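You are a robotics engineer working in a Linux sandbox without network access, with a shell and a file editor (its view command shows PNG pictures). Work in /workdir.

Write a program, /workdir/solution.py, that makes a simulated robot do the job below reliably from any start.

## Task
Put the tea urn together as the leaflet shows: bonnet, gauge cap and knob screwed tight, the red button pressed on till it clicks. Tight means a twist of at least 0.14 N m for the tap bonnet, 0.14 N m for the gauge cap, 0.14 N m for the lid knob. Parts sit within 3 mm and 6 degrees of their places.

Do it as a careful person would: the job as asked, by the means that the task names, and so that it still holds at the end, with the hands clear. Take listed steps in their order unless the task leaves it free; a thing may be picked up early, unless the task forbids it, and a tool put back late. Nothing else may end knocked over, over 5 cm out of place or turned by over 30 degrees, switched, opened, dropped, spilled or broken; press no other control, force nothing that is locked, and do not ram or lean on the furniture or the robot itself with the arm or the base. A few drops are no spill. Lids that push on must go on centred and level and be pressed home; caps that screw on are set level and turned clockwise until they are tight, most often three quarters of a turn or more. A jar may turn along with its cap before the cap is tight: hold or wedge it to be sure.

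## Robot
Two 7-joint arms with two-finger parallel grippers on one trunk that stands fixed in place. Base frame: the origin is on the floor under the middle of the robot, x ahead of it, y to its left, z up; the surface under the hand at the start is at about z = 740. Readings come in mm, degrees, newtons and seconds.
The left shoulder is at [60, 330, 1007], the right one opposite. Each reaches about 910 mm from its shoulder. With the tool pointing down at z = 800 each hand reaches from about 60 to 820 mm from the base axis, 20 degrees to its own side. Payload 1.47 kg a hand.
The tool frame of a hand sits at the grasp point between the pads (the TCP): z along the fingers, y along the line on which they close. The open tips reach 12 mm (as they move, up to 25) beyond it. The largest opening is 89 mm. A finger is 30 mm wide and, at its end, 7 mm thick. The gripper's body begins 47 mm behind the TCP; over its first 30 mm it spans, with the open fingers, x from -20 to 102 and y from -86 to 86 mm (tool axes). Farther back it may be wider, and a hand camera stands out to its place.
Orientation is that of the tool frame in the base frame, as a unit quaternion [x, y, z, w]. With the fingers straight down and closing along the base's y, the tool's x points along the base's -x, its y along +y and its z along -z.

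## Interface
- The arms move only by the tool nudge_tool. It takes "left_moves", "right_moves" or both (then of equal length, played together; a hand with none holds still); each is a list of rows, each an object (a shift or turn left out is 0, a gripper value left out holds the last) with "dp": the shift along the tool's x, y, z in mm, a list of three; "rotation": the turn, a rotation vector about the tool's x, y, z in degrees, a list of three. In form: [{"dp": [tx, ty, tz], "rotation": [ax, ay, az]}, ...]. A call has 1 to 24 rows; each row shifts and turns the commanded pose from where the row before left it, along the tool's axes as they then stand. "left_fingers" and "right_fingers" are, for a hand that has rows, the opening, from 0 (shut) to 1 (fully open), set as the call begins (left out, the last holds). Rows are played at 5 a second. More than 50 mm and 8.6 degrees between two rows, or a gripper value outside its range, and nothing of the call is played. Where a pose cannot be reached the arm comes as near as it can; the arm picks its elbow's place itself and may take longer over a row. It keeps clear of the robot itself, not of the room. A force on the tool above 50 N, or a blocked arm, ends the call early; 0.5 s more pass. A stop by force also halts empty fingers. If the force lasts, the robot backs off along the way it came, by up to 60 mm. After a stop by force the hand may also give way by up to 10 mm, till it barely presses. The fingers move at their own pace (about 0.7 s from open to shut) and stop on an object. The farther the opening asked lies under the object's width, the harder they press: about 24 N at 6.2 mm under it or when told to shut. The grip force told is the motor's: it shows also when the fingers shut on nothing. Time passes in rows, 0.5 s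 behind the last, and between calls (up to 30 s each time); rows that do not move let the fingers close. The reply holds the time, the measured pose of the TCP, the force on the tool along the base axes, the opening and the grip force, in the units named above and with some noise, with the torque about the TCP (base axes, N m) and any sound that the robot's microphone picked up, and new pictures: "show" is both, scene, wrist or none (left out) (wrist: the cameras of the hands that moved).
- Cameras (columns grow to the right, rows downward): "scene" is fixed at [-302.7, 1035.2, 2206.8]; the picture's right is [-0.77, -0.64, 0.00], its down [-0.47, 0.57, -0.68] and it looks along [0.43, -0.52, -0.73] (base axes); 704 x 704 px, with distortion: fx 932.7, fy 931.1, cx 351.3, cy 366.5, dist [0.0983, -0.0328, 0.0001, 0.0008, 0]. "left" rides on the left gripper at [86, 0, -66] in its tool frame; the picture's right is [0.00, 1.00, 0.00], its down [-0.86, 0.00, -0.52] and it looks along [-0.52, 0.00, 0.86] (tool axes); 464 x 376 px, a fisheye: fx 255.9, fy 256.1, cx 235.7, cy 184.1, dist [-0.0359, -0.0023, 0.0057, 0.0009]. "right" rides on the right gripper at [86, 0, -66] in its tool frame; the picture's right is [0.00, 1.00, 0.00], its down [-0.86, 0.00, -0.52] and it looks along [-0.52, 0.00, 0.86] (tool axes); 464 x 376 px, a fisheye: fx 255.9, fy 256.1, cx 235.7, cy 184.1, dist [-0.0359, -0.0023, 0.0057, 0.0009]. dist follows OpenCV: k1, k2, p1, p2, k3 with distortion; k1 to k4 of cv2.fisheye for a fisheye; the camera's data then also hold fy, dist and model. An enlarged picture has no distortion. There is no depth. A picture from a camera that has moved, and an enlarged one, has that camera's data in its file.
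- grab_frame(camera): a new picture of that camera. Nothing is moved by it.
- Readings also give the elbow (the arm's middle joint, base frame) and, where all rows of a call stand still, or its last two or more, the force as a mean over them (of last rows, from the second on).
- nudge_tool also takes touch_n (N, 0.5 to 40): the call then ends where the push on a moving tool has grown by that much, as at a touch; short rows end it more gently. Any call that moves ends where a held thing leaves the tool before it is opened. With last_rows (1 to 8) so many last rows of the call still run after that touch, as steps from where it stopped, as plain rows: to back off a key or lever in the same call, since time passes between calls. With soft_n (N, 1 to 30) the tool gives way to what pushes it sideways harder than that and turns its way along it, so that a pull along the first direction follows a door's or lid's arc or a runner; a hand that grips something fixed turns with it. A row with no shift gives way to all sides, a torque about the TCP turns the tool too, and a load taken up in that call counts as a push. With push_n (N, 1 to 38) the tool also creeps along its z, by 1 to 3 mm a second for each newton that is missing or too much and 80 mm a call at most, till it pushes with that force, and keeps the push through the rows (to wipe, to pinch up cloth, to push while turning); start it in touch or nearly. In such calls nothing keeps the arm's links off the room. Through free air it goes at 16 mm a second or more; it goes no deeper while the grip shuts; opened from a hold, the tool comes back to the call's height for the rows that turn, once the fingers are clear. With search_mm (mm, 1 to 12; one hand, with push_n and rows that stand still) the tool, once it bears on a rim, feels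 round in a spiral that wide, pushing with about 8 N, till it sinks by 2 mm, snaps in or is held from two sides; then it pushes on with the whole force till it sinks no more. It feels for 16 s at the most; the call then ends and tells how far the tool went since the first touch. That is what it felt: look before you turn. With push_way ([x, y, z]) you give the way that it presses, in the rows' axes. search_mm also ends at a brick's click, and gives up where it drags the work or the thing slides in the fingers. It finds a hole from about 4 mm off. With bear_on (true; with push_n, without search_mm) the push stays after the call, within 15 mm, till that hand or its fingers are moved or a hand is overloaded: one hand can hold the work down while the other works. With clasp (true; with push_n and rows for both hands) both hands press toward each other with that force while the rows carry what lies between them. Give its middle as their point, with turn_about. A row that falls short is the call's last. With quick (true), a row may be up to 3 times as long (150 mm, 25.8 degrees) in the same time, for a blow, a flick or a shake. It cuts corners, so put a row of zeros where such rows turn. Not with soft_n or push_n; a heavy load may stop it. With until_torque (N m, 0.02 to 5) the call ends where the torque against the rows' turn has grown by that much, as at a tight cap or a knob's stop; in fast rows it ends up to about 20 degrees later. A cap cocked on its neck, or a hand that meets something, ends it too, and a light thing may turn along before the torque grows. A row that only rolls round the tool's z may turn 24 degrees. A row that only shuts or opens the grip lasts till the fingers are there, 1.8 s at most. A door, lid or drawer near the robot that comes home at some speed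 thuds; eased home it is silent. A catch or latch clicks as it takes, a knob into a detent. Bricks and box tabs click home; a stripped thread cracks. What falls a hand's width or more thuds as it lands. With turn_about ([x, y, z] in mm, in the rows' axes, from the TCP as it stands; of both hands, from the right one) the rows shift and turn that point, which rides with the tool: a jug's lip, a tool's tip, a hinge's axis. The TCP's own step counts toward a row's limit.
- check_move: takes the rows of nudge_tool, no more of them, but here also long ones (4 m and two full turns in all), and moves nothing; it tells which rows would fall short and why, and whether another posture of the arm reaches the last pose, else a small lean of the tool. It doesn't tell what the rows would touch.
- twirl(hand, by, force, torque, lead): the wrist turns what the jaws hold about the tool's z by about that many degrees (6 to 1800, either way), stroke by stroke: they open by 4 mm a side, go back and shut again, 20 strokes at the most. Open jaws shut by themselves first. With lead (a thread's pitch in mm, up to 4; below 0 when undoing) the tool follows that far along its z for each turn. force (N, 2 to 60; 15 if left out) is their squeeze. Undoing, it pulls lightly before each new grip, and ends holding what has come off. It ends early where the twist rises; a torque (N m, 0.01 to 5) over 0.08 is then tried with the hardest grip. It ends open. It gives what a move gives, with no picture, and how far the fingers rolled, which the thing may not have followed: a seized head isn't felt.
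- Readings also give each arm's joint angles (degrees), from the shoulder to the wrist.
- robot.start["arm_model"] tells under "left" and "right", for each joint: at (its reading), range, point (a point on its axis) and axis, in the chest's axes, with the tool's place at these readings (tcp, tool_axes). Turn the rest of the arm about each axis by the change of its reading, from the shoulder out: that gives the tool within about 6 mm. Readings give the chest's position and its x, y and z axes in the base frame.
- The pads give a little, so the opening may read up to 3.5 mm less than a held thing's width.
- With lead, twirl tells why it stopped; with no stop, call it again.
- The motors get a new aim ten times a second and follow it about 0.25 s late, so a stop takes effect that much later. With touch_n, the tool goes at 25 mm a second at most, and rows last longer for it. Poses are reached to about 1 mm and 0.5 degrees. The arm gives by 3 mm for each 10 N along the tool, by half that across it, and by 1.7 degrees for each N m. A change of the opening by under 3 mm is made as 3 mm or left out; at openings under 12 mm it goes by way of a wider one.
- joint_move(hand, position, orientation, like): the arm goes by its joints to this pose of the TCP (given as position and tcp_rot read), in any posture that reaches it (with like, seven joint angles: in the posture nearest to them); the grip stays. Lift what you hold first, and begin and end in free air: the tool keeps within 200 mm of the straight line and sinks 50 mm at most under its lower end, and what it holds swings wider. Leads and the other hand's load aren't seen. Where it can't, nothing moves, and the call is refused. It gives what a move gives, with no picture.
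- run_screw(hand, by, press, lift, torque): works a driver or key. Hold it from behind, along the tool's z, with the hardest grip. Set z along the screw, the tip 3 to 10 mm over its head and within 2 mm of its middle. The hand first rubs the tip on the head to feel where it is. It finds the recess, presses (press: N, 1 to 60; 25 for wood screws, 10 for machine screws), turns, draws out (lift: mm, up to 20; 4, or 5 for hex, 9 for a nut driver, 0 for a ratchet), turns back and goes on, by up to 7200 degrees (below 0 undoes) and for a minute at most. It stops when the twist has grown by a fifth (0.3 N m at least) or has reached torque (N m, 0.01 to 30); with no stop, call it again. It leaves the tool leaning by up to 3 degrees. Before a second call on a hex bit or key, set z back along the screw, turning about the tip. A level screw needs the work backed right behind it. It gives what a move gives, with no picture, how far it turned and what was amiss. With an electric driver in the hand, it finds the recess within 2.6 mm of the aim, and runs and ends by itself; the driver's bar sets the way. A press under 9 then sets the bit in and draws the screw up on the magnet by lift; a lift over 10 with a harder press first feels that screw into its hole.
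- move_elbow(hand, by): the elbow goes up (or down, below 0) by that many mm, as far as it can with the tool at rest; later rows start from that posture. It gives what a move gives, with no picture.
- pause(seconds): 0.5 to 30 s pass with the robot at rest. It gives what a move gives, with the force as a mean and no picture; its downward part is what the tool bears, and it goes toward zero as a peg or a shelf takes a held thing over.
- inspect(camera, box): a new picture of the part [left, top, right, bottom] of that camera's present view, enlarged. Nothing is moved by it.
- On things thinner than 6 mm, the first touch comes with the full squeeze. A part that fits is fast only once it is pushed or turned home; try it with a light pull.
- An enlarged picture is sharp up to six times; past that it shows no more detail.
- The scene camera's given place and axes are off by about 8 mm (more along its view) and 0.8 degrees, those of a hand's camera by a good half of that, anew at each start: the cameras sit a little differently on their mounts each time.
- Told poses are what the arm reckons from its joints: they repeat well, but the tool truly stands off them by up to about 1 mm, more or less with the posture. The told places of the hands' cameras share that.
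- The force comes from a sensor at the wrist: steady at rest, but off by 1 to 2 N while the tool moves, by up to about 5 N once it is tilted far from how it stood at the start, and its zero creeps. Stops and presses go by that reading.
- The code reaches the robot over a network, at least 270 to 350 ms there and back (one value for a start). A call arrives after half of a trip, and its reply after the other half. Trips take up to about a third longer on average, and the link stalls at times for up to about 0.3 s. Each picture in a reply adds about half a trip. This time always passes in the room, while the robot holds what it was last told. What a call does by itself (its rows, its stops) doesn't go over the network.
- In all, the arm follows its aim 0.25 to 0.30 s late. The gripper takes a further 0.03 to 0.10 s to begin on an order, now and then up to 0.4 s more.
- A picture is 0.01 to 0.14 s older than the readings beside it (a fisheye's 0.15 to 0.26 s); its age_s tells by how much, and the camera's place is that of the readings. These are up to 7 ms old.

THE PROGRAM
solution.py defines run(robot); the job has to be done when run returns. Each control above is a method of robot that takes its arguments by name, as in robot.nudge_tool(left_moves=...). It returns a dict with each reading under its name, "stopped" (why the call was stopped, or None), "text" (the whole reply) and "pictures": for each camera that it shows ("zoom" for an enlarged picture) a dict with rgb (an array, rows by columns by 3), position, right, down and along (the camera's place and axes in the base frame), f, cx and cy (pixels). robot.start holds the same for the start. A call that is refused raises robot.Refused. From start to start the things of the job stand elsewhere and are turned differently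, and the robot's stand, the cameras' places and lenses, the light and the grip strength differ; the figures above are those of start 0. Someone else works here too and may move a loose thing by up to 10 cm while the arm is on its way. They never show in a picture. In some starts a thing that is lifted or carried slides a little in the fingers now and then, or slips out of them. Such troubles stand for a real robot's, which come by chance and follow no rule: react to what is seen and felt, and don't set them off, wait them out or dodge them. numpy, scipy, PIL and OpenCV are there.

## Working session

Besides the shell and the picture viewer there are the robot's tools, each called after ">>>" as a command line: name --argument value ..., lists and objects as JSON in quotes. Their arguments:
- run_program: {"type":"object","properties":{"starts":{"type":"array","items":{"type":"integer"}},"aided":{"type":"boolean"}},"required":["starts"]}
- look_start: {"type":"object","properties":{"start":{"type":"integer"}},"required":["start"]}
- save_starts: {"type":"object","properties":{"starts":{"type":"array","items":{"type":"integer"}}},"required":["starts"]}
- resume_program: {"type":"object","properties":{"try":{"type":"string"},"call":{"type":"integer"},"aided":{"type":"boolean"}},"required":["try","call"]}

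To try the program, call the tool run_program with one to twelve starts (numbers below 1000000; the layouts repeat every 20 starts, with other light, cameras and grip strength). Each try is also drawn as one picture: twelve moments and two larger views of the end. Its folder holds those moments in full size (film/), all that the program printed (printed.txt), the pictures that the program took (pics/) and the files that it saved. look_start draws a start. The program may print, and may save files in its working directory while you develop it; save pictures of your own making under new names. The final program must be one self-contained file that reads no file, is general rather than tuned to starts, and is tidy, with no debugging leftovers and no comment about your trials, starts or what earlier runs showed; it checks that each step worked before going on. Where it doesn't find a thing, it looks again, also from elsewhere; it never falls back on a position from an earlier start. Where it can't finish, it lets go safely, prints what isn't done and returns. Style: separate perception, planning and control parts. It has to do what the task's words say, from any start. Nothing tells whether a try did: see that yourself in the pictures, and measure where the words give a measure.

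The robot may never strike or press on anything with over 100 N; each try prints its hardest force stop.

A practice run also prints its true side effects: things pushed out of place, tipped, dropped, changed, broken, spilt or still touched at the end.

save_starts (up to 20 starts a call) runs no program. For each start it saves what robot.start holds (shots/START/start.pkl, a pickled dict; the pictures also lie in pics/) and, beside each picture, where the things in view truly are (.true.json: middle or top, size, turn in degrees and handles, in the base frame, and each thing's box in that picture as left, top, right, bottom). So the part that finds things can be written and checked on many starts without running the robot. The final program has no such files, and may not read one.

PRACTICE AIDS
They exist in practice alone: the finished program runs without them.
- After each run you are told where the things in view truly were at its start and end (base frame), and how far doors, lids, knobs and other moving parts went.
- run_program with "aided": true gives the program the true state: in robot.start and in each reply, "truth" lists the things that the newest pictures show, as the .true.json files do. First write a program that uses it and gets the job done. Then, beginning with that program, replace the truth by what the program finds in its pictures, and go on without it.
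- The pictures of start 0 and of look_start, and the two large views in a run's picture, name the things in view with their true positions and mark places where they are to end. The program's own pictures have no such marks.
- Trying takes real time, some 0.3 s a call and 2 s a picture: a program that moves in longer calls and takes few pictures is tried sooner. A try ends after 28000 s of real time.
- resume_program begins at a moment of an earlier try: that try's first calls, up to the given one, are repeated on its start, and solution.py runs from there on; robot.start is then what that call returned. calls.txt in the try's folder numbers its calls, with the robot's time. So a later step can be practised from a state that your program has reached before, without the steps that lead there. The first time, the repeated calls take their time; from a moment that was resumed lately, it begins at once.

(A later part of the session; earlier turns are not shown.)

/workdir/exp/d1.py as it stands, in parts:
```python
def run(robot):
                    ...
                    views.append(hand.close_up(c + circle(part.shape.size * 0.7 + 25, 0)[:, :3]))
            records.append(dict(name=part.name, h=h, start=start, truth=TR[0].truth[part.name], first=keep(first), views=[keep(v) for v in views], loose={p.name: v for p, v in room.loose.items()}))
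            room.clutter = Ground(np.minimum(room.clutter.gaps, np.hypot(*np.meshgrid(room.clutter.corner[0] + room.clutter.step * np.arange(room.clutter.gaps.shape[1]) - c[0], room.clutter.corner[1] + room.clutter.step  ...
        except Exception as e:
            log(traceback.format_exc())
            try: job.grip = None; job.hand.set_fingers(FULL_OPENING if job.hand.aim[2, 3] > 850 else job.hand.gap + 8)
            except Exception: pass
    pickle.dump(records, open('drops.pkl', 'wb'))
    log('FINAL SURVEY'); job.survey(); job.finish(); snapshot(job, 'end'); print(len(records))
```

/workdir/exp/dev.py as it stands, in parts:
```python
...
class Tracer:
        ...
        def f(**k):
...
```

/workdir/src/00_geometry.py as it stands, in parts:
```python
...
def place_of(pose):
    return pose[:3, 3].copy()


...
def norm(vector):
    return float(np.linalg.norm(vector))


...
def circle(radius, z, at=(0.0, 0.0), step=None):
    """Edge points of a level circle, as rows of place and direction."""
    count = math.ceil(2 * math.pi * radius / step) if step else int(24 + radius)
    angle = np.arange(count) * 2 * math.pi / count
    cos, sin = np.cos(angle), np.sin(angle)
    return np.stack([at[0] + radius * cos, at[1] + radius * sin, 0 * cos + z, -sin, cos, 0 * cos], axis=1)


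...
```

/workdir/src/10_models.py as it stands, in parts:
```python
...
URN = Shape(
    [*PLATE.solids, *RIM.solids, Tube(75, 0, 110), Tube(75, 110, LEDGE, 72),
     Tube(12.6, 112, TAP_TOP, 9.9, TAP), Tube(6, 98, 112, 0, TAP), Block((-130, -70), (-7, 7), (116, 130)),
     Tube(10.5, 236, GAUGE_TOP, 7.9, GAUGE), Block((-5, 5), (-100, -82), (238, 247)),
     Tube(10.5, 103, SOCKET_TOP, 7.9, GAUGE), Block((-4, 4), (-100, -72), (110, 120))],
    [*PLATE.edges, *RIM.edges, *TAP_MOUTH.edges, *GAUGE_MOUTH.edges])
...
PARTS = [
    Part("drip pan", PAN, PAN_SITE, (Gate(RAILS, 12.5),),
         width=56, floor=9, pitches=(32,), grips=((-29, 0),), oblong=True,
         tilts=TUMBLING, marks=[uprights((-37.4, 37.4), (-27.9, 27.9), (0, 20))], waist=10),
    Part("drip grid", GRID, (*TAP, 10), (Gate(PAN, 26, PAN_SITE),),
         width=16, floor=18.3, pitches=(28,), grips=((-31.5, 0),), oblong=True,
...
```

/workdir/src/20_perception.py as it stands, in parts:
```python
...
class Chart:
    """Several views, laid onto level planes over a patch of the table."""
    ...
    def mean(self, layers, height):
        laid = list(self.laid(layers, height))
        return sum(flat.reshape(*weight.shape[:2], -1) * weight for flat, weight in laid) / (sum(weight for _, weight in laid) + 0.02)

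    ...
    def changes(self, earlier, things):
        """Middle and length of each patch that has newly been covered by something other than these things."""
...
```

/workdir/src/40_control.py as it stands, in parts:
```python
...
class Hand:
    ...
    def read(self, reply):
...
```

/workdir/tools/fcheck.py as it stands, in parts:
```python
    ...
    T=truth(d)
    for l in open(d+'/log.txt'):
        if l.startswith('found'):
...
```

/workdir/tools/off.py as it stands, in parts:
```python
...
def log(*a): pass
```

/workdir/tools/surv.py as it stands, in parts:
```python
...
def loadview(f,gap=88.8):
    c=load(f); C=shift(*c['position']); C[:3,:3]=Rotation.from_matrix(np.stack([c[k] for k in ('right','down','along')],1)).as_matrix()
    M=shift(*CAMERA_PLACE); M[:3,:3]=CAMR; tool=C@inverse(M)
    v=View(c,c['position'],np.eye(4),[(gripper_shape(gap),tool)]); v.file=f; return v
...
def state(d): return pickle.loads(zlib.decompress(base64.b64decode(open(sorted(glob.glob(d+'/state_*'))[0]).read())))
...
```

```bash
cd /workdir && cat tools/surv.py tools/drops.py tools/common.py tools/t_lying.py tools/t_right.py; ls runs/021_start20 | grep -v fit_ | head -20; ls runs/021_start20/pics | head -70 | tr '\n' ' '
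```

```text
exec(open('/workdir/tools/off.py').read())
CAMR=np.array([[0,1,0],[-.857,0,-.515],[-.515,0,.857]]).T; CAMR=Rotation.from_matrix(CAMR).as_matrix()
CAMERA_PLACE=np.array([86.,0,-66])
def truth(s):
    T={}
    for c in ('scene','left','right'):
        for t in json.load(open(f'/workdir/shots/{s%20}/pics/000_{c}.true.json'))['things']: T[t['name']]=t
    return T
def loadview(f,gap=88.8):
    c=load(f); C=shift(*c['position']); C[:3,:3]=Rotation.from_matrix(np.stack([c[k] for k in ('right','down','along')],1)).as_matrix()
    M=shift(*CAMERA_PLACE); M[:3,:3]=CAMR; tool=C@inverse(M)
    v=View(c,c['position'],np.eye(4),[(gripper_shape(gap),tool)]); v.file=f; return v
def runviews(d):
    return {s:[loadview(f[:-5]) for f in sorted(glob.glob(f'{d}/pics/*_{s}.json'))[1:9]] for s in ('left','right')}
import zlib,base64
def state(d): return pickle.loads(zlib.decompress(base64.b64decode(open(sorted(glob.glob(d+'/state_*'))[0]).read())))
def surveyed(d,n=6):
    st=state(d); V=[]
    for side in ('right','left'):
        for f in sorted(glob.glob(f'{d}/pics/*_{side}.json'))[1:1+n]:
            v=loadview(f[:-5]); v.pose=v.told@st['hands'][side][0]; v.blockers.append((URN,st['urn'])); V.append(v)
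    return st,V
exec(open('/workdir/tools/surv.py').read())
BY={p.name:p for p in PARTS}
def mkview(d,gap=88.8):
    v=View.__new__(View); v.__dict__.update(d); v.blockers=[(gripper_shape(gap),d['blockers'][0])]
    v.blurs={}; v.image=cv2.GaussianBlur(np.sqrt(v.rgb.astype(np.float32)*255),(0,0),0.75*v.grain); return v
REC={}
for f in sorted(glob.glob('/workdir/runs/021_start*/drops.pkl')):
    for k,r in enumerate(pickle.load(open(f,'rb'))): REC['%s/%d'%(f.split('start')[1][:2],k)]=r
def sheet(keys,cols=6,size=260,out='/workdir/view/a.png',n=3):
    ims=[]
    for k in keys:
        r=REC[k]
        for i in range(n):
            b=np.zeros((size,size,3),np.uint8)
            if i<len(r['views']):
                b=cv2.resize(np.sqrt(r['views'][i]['rgb'][:,:,::-1]*255.).astype(np.uint8),(size,size),interpolation=cv2.INTER_AREA)
            cv2.putText(b,'%s t%d'%(k,r['truth']['tilt']),(3,14),0,.5,(0,255,255),1); ims.append(b)
    while len(ims)%cols: ims.append(ims[0]*0)
    cv2.imwrite(out,np.vstack([np.hstack(ims[i:i+cols]) for i in range(0,len(ims),cols)]))
import json,cv2,numpy as np,glob,pickle,sys
sys.path.insert(0,'/workdir/exp')
def load(f):
    f=f[:-4] if f.endswith('.png') else f
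    c=json.load(open(f+'.json'))
    for k in ('position','right','down','along','dist'):
        if k in c: c[k]=np.array(c[k],float)
    c['rgb']=cv2.imread(f+'.png')[:,:,::-1].copy(); c['file']=f
    return c
exec(open('/workdir/tools/drops.py').read())
import multiprocessing as mp
cv2.setNumThreads(1)
def job(k):
    r=REC[k]; part=BY[r['name']]; V=[mkview(v) for v in r['views']]; t=r['truth']
    for v in V: v.blockers+=[(BY[n].shape,p) for n,p in r['loose'].items() if n!=part.name and norm((place_of(p)-t['centre'])[:2])<BY[n].shape.size+30 and False]
    rng=np.random.default_rng(len(k)+int(k[:2])); p=np.array([*t['centre'][:2],740.])+[*rng.uniform(-6,6,2),0]
    L=[]; globals()['log']=lambda *a:L.append(a)
    t0=time.time(); pose,sup=find_lying(V,part,p); c=apply(pose,(0,0,part.height/2))
    ev=sorted(((float(a[3].split()[0]),a[1],a[2]) for a in L),reverse=True)
    return k,pose,sup,'%s %s n%d true t%d | t%.0f sup %.2f d %s %.1fs %s'%(k,part.name,len(V),t['tilt'],tilt_of(pose),sup,np.round(c-t['centre'],1),time.time()-t0,ev[:3]), abs(tilt_of(pose)-t['tilt'])>6 and not (part is GAUGE_TUBE and abs(180-tilt_of(pose)-t['tilt'])<6) or norm(c-t['centre'])>2.5 or sup<.5
if __name__=='__main__':
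    keys=[k for k,r in REC.items() if r['views'] and len(BY[r['name']].tilts)>1 and (len(sys.argv)<2 or any(a in r['name'] or a==k for a in sys.argv[1:]))]
    keys.sort(key=lambda k:REC[k]['name'])
    R=mp.Pool(2).map(job,keys); pickle.dump(R,open('/tmp/lying.pkl','wb'))
    for k,pose,sup,s,bad in R:
        if bad or len(keys)<15: print('BAD' if bad else 'ok ',s)
    for n in sorted({REC[k]['name'] for k in keys}): print(n,[round(x[2],2) for x in R if REC[x[0]]['name']==n])
exec(open('/workdir/tools/drops.py').read())
import multiprocessing as mp
cv2.setNumThreads(1)
R={k:p for k,p,*_ in pickle.load(open('/tmp/lying.pkl','rb'))}
def mkroom(s):
    st=state(f'/workdir/runs/021_start{s}'); start=pickle.load(open(f'/workdir/shots/{int(s)%20}/start.pkl','rb'))
    arms={k:Arm(start,k) for k in ('right','left')}
    room=Room([(PLATFORM,shift(z=TABLE))]+[(ARM_BASE,shift(*a.shoulder[:2],TABLE)) for a in arms.values()],st['urn'],st['holder'],{BY[k]:v for k,v in st['loose'].items()})
    room.clutter,room.brink=(Ground(st[k][0].astype(float),*st[k][1:]) for k in ('clutter','brink')); return arms,room
def job(k):
    part=BY[REC[k]['name']]; arms,room=mkroom(k[:2]); pose=R[k]; out='%s %s at %s'%(k,part.name,place_of(pose)[:2].round())
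    for p in PARTS[:PARTS.index(part)]:
        room.loose.pop(p,None); room.fitted.append(p)
    for p in list(room.loose):
        if p is not part and p.shape.distance(apply(inverse(room.loose[p]),apply(pose,part.skin))).min()<0: del room.loose[p]
    for n in range(5):
        room.loose[part]=pose; t0=time.time(); plans=plan_part(arms,room,part)
        if not plans: return out+' NO PLAN t%.0f %.0fs'%(tilt_of(pose),time.time()-t0)
        p=plans[0]; end=p.release@inverse(p.in_part); lean=lambda t:math.copysign(180-tilt_of(t),-t[2,0])
        off=place_of(inverse(p.in_part)@shift(z=part.waist)); fall=apply(end,part.skin)[:,2].min()-TABLE
        if p.final: return out+(' | fit' if is_upright(pose) else ' | FIT %s %.0f>%.0f %.0fs'%(p.side[0],lean(p.grasp),lean(p.release),time.time()-t0))
        out+=' | t%.0f>%.0f %s %.0f>%.0f u%.0f d%.0f f%.0f c%.0f %.0fs'%(tilt_of(pose),tilt_of(end),p.side[0],lean(p.grasp),lean(p.release),off[0],tip_reach(p.width)-off[2],fall,p.cost,time.time()-t0)
        pose=shift(z=-fall)@end if tilt_of(end)>45 else shift(*end[:2,3],TABLE)@turn(z=yaw_of(end))
    return out
if __name__=='__main__':
    keys=[k for k in R if R[k] is not None and not is_upright(R[k]) and (len(sys.argv)<2 or any(a in REC[k]['name'] or a==k for a in sys.argv[1:]))]
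    for s in mp.Pool(2).imap(job,keys): print(s,flush=True)
calls.txt
drops.pkl
film
film.png
log.txt
pics
printed.txt
solution.py
state_071_surveyed.b64
state_561_surveyed.b64
state_562_end.b64
000_left.json 000_left.png 000_right.json 000_right.png 000_scene.json 000_scene.png 007_right.json 007_right.png 011_right.json 011_right.png 015_right.json 015_right.png 018_right.json 018_right.png 022_right.json 022_right.png 026_right.json 026_right.png 030_right.json 030_right.png 033_right.json 033_right.png 037_right.json 037_right.png 041_right.json 041_right.png 044_right.json 044_right.png 048_right.json 048_right.png 055_left.json 055_left.png 058_left.json 058_left.png 062_left.json 062_left.png 066_left.json 066_left.png 069_left.json 069_left.png 073_left.json 073_left.png 077_left.json 077_left.png 080_left.json 080_left.png 084_left.json 084_left.png 088_left.json 088_left.png 092_left.json 092_left.png 102_left.json 102_left.png 108_zoom.json 108_zoom.png 114_zoom.json 114_zoom.png 120_zoom.json 120_zoom.png 126_right.json 126_right.png 148_left.json 148_left.png 168_left.json 168_left.png 179_zoom.json 179_zoom.png 203_zoom.json 203_zoom.png 
```

```bash
cd /workdir && cat tools/off.py; cat > tools/t_change.py <<'E'
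exec(open('/workdir/tools/drops.py').read())
import multiprocessing as mp
cv2.setNumThreads(1)
def charts(d):
    st=state(d); log_=open(d+'/log.txt').read(); tail=log_[log_.index('FINAL SURVEY'):]
    import re
    nums=[(int(m[0]),m[1]) for m in re.findall(r'#(\d+) grab_frame (\w+)',tail)]
    files=sorted(glob.glob(d+'/pics/*_[lr]*.json'))
    def mk(f):
        side='left' if 'left' in f else 'right'; v=loadview(f[:-5]); v.pose=v.told@st['hands'][side][0]; v.blockers.append((URN,st['urn'])); return v
    R=[f for f in files if 'right' in f]; L=[f for f in files if 'left' in f]
    first=[mk(f) for f in R[1:7]+L[1:7]]
    last=[mk(f) for f in R[-6:]+L[-6:]]
    return st,[Chart(V,(100,-760),(940,720),1.5) for V in (first,last)]
def job(s):
    d=f'/workdir/runs/021_start{s}'; st,(A,B)=charts(d)
    end=pickle.loads(zlib.decompress(base64.b64decode(open(sorted(glob.glob(d+'/state_*'))[-1]).read())))['truth']
    P=list(B.changes(A,[(URN,st['urn'])]))
    im=np.sqrt(np.clip(B.mean([v.rgb.astype(np.float32) for v in B.views],6),0,255)*255).astype(np.uint8)[:,:,::-1].copy()
    for p,l in P: cv2.circle(im,tuple(((p[:2]-(B.x[0],B.y[0]))/1.5).astype(int)),int(l/3)+4,(0,0,255),1)
    cv2.imwrite(f'/tmp/ch{s}.png',np.rot90(im))
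    out=[]
    for p in PARTS:
        t=end.get(p.name)
        if not t or t['centre'][2]<730: continue
        c=np.array(t['centre']); dd=[norm((q-c)[:2]) for q,l in P]; i=np.argmin(dd)
        moved=norm((place_of(st['loose'][p.name])-c)[:2]) if p.name in st['loose'] else -1
        out.append((p.name,s,t['tilt'],round(moved),round(dd[i]),round(P[i][1])))
    return out,len(P)
if __name__=='__main__':
    R=mp.Pool(2).map(job,range(20,32)); print([n for _,n in R])
    for p in PARTS: print(p.name,' '.join('%d:t%d,m%d,d%d,L%d'%x[1:] for r,_ in R for x in r if x[0]==p.name))
E
time python3 tools/t_change.py
```

```text
import sys; sys.path.insert(0,'/workdir/tools')
from common import *
import time
for f in sorted(glob.glob('/workdir/src/[0-3]*.py')): exec(open(f).read())
np.set_printoptions(precision=2,suppress=True,linewidth=170)
def saved(run,k):
    """view, prior pose, result pose of fit k of a run"""
    d=glob.glob(f'/workdir/runs/{run}*')[0]; f=glob.glob(f'{d}/fit_*_{k}.pkl')[0]
    vs,pose,out,spread=pickle.load(open(f,'rb')); s=vs[0]
    for j in sorted(glob.glob(f'{d}/pics/*.json')):
        c=json.load(open(j))
        if 'f' in c and abs(c['f']-s['focal'][0])<.01 and abs(c['cx']-s['centre'][0])<.01 and norm(np.array(c['position'])-s['told'][:3,3])<4: break
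    else: raise Exception('no pic')
    tool=s['blockers'][0]; v=View(load(j[:-5]),s['told'][:3,3],inverse(s['told'])@s['pose']); v.pose=s['pose']; v.tool=tool; v.file=j
    return v,pose,out
def overlay(items,out='/workdir/view/a.png',cols=4,k=1.0):
    ims=[]
    for v,sh,po in items:
        im=cv2.resize(np.sqrt(v.rgb[:,:,::-1]*255.).astype(np.uint8),None,fx=k,fy=k)
        for u in v.project(apply(po,v.edge_points(sh,po)[:,:3])): cv2.circle(im,tuple((((u+.5)*k-.5)*16).astype(int)),12,(0,0,255) if v.rgb[...,0].mean()<v.rgb[...,2].mean() else (0,255,0),-1,16,4)
        n=int(464*k); b=np.zeros((n,n,3),np.uint8); b[:im.shape[0],:im.shape[1]]=im[:n,:n]; ims.append(b)
    while len(ims)%cols: ims.append(ims[0]*0)
    cv2.imwrite(out,np.vstack([np.hstack(ims[i:i+cols]) for i in range(0,len(ims),cols)]))
def dims(name,make,d0,groups,prior=3.,reaches=(12,8,6,4,3,2,2,1.5,1.5)):
    """groups: list of (view,pose); each has free x,y"""
    keys=list(d0); d=dict(d0); P=[p for _,p in groups]
    for reach in reaches:
        O=[];J=[];W=[]
        for gi,(v,_) in enumerate(groups):
            eye=apply(inverse(P[gi]),place_of(v.pose)); sh=make(**d); rows=sh.outline(eye)
            ok=v.inside(v.project(apply(P[gi],rows[:,:3])))&~sh.hides(rows[:,:3],eye)
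            for b,w in v.blockers: ok&=~b.hides(apply(inverse(w)@P[gi],rows[:,:3]),apply(inverse(w),place_of(v.pose)))
            pr=lambda r,po:v.project(apply(po,r))/v.grain
            u=pr(rows[ok,:3],P[gi]); n=unit(pr(rows[ok,:3]+.1*rows[ok,3:],P[gi])-u)[:,::-1]*(1,-1)
            o,s=v.nearest_edges(u*v.grain,n,reach); j=np.zeros((len(u),len(keys)+2*len(groups)))
            for i,k in enumerate(keys):
                for e in (1e-3,-1e-3):
                    r2=make(**{**d,k:d[k]+e}).outline(eye)
                    if len(r2)==len(rows): break
                j[:,i]=np.clip(((pr(r2[ok,:3],P[gi])-u)*n).sum(1)/e,-30,30)
            for i,dl in enumerate((shift(x=.01),shift(y=.01))): j[:,len(keys)+2*gi+i]=((pr(rows[ok,:3],P[gi]@dl)-u)*n).sum(1)/.01
            O.append(o);J.append(j);W.append(np.clip(s/3-.6,0,1))
        O,J,W=np.concatenate(O),np.vstack(J),np.concatenate(W); st=np.zeros(J.shape[1])
        for _ in range(6):
            m=O-J@st; w=W/(1+(m/(.25*reach))**2)**2; st=np.linalg.solve(J.T@(J*w[:,None])+np.eye(len(st))*prior,J.T@(w*O))
        for i,k in enumerate(keys): d[k]+=st[i]
        for gi in range(len(groups)): s=st[len(keys)+2*gi:]; P[gi]=P[gi]@shift(s[0],s[1])
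    print(name,' '.join('%s=%.2f'%kv for kv in d.items()),'sup %.2f'%np.mean(W*(abs(m)<.9)),[place_of(p) for p in P])
    return [(v,make(**d),p) for (v,_),p in zip(groups,P)]
def log(*a): pass
[50, 65, 46, 53, 58, 63, 56, 52, 53, 50, 51, 67]
drip pan 20:t0,m156,d66,L281 21:t0,m57,d111,L322 22:t180,m88,d119,L838 23:t0,m56,d45,L180 24:t180,m133,d108,L87 25:t180,m29,d30,L164 26:t180,m34,d17,L125 27:t180,m82,d110,L336 28:t180,m100,d8,L101 29:t180,m94,d8,L110 30:t0,m90,d111,L16 31:t180,m11,d5,L94
drip grid 20:t180,m155,d114,L56 21:t141,m155,d135,L26 22:t0,m6,d30,L50 24:t141,m123,d112,L14 25:t141,m158,d39,L164 26:t141,m212,d95,L3 27:t0,m6,d27,L3 28:t0,m238,d12,L105 30:t43,m273,d105,L22 31:t180,m276,d105,L12
tap plunger 20:t97,m43,d1,L56 21:t97,m41,d3,L53 22:t97,m53,d1,L57 23:t97,m114,d3,L56 24:t97,m51,d0,L55 25:t0,m1,d58,L200 26:t97,m47,d46,L165 27:t97,m46,d16,L65 28:t97,m39,d1,L55 29:t97,m33,d16,L88 30:t97,m65,d6,L47 31:t97,m81,d5,L57
tap spring 20:t90,m128,d1,L22 21:t0,m62,d4,L22 22:t90,m144,d2,L22 23:t0,m61,d3,L21 24:t90,m83,d0,L26 25:t0,m3,d108,L462 26:t90,m348,d77,L41 27:t0,m0,d104,L78 28:t0,m1,d75,L8 29:t0,m1,d3,L3 30:t90,m53,d1,L23 31:t90,m115,d1,L22
tap bonnet 21:t0,m3,d9,L19 22:t0,m2,d105,L4 23:t180,m100,d4,L36 24:t0,m7,d4,L44 25:t0,m48,d1,L36 26:t180,m141,d5,L46 27:t0,m6,d19,L65 28:t0,m4,d1,L34 29:t0,m7,d22,L88 30:t0,m12,d7,L41 31:t0,m70,d1,L34
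red tap button 20:t0,m15,d1,L51 22:t0,m1,d71,L18 23:t180,m180,d92,L218 24:t0,m7,d15,L69 25:t0,m73,d101,L73 26:t90,m23,d4,L41 27:t0,m4,d93,L49 28:t0,m69,d1,L44 29:t0,m146,d142,L169 30:t90,m146,d6,L46 31:t0,m53,d0,L42
gauge tube 20:t90,m244,d64,L22 21:t0,m105,d5,L12 22:t90,m182,d84,L263 23:t90,m208,d40,L218 24:t105,m81,d21,L192 25:t0,m2,d17,L32 26:t90,m203,d64,L257 27:t0,m75,d1,L15 28:t22,m25,d31,L21 29:t105,m84,d33,L184 30:t90,m138,d2,L163 31:t90,m18,d37,L114
gauge cap 20:t90,m393,d63,L271 21:t0,m10,d34,L107 22:t0,m54,d100,L58 23:t0,m1,d2,L39 24:t90,m33,d4,L57 25:t90,m140,d22,L103 26:t0,m11,d1,L52 27:t0,m26,d89,L49 28:t0,m9,d5,L54 29:t90,m30,d19,L184 30:t180,m102,d9,L59 31:t0,m2,d4,L44
pump stem 20:t104,m115,d112,L981 21:t6,m108,d54,L260 22:t0,m51,d102,L131 23:t100,m58,d5,L113 24:t0,m1,d80,L4 25:t99,m124,d15,L124 26:t100,m151,d23,L165 27:t102,m155,d28,L139 28:t100,m115,d7,L117 29:t0,m1,d19,L47 30:t0,m3,d20,L46 31:t100,m111,d9,L111
leaf basket 20:t0,m58,d55,L281 21:t0,m18,d8,L28 22:t0,m33,d1,L176 23:t0,m30,d11,L146 24:t0,m28,d2,L163 25:t0,m65,d20,L200 26:t0,m45,d11,L149 27:t0,m87,d21,L315 28:t0,m81,d42,L244 29:t0,m49,d4,L169 30:t0,m58,d5,L165 31:t0,m38,d4,L165
white filter disc 20:t0,m41,d31,L170 21:t0,m3,d9,L4 22:t0,m4,d1,L30 23:t0,m4,d6,L8 24:t0,m2,d13,L25 25:t0,m2,d28,L124 26:t0,m5,d2,L24 27:t0,m7,d14,L139 28:t0,m3,d6,L26 29:t0,m4,d2,L25 30:t0,m0,d18,L6 31:t0,m1,d6,L3
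water spreader 20:t0,m4,d7,L14 21:t0,m2,d51,L87 22:t0,m1,d129,L57 23:t0,m2,d123,L94 24:t0,m1,d53,L77 25:t0,m1,d57,L4 26:t0,m3,d7,L4 27:t0,m2,d3,L6 28:t0,m2,d1,L20 29:t0,m2,d5,L20 30:t0,m1,d127,L3 31:t0,m2,d8,L3
sealing ring 20:t0,m44,d42,L271 21:t0,m19,d153,L3 22:t0,m6,d41,L263 23:t0,m1,d53,L166 24:t0,m9,d3,L185 25:t0,m3,d48,L170 26:t0,m9,d40,L257 27:t0,m2,d1,L173 28:t0,m2,d42,L171 29:t0,m4,d47,L164 30:t0,m6,d2,L180 31:t0,m7,d1,L183
urn lid 20:t0,m3,d93,L22 21:t0,m2,d80,L12 22:t0,m2,d81,L17 23:t0,m4,d62,L140 24:t0,m3,d2,L6 25:t0,m2,d183,L18 26:t0,m2,d104,L46 27:t0,m4,d13,L4 28:t0,m4,d72,L113 29:t0,m2,d155,L3 30:t0,m4,d61,L137 31:t0,m11,d12,L33
lid knob 20:t0,m1,d157,L6 21:t0,m12,d4,L54 22:t0,m119,d13,L10 23:t180,m97,d76,L174 24:t0,m33,d2,L48 25:t159,m54,d67,L170 26:t0,m1,d9,L26 27:t0,m9,d3,L49 28:t0,m2,d14,L20 29:t0,m3,d13,L3 30:t90,m37,d3,L46 31:t180,m101,d1,L48
real	0m13.113s
user	0m20.891s
sys	0m2.108s
```

```bash
cd /workdir && python3 -c "
import cv2,numpy as np
a=[cv2.imread(f'/tmp/ch{s}.png') for s in (20,22)]
cv2.imwrite('view/a.png',np.hstack(a)); print(a[0].shape)"
```

```text
(560, 988, 3)
```

View /workdir/view/a.png

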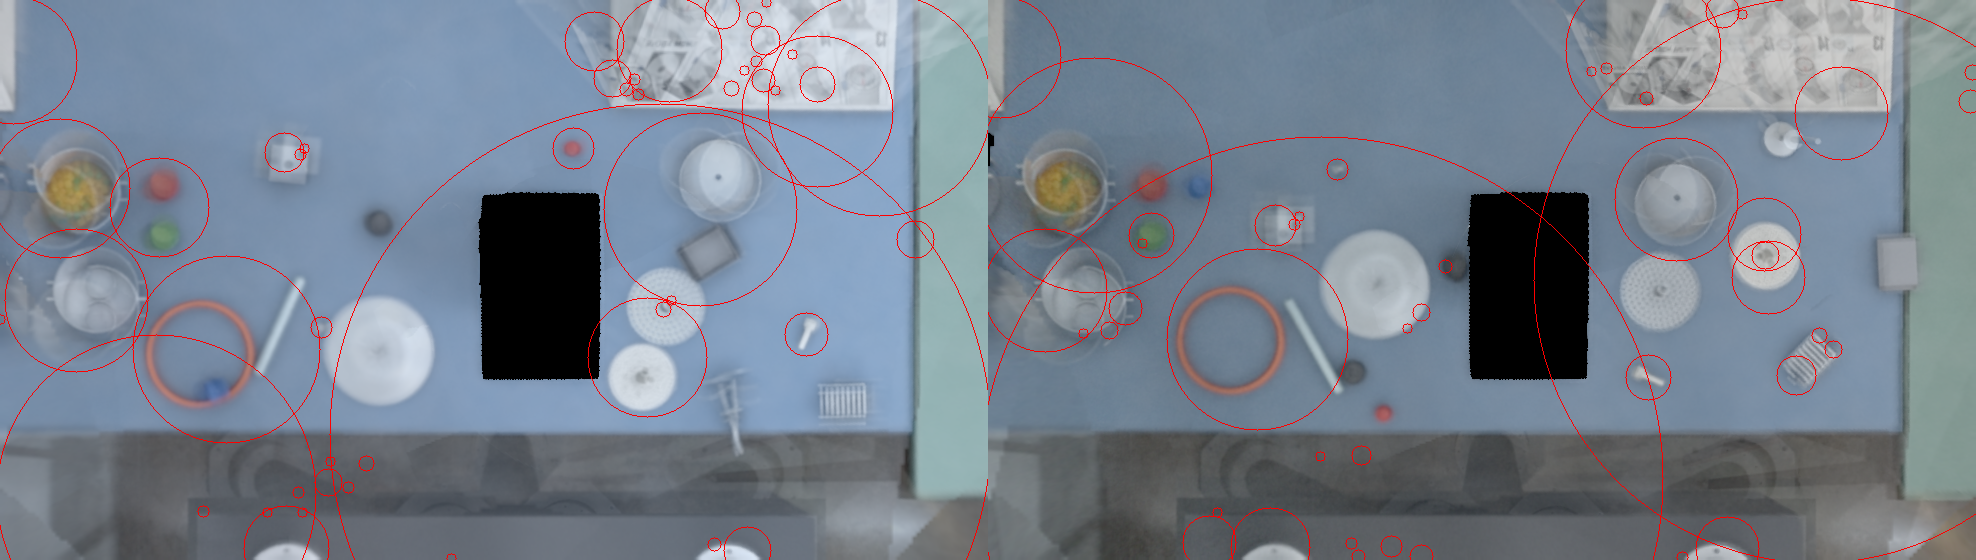

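```bash
cd /workdir && cat > /tmp/t.py <<'E'
exec(open('/workdir/tools/t_change.py').read().split("def job")[0])
ims=[]
for s in (20,22,26,31):
    st,(A,B)=charts(f'/workdir/runs/021_start{s}')
    sp=[(np.linalg.norm(t[...,1:],axis=2)>0.07).astype(np.float32) for t in B.tints]
    m=B.mean(sp,6)[...,0]
    im=np.dstack([m*255]*3).astype(np.uint8); im[m>0.7]=(0,200,255); im[m>0.85]=(0,0,255)
    ims.append(np.rot90(im))
cv2.imwrite('/workdir/view/a.png',np.vstack([np.hstack(ims[:2]),np.hstack(ims[2:])]))
E
python3 /tmp/t.py
```

```text
(no output)
```

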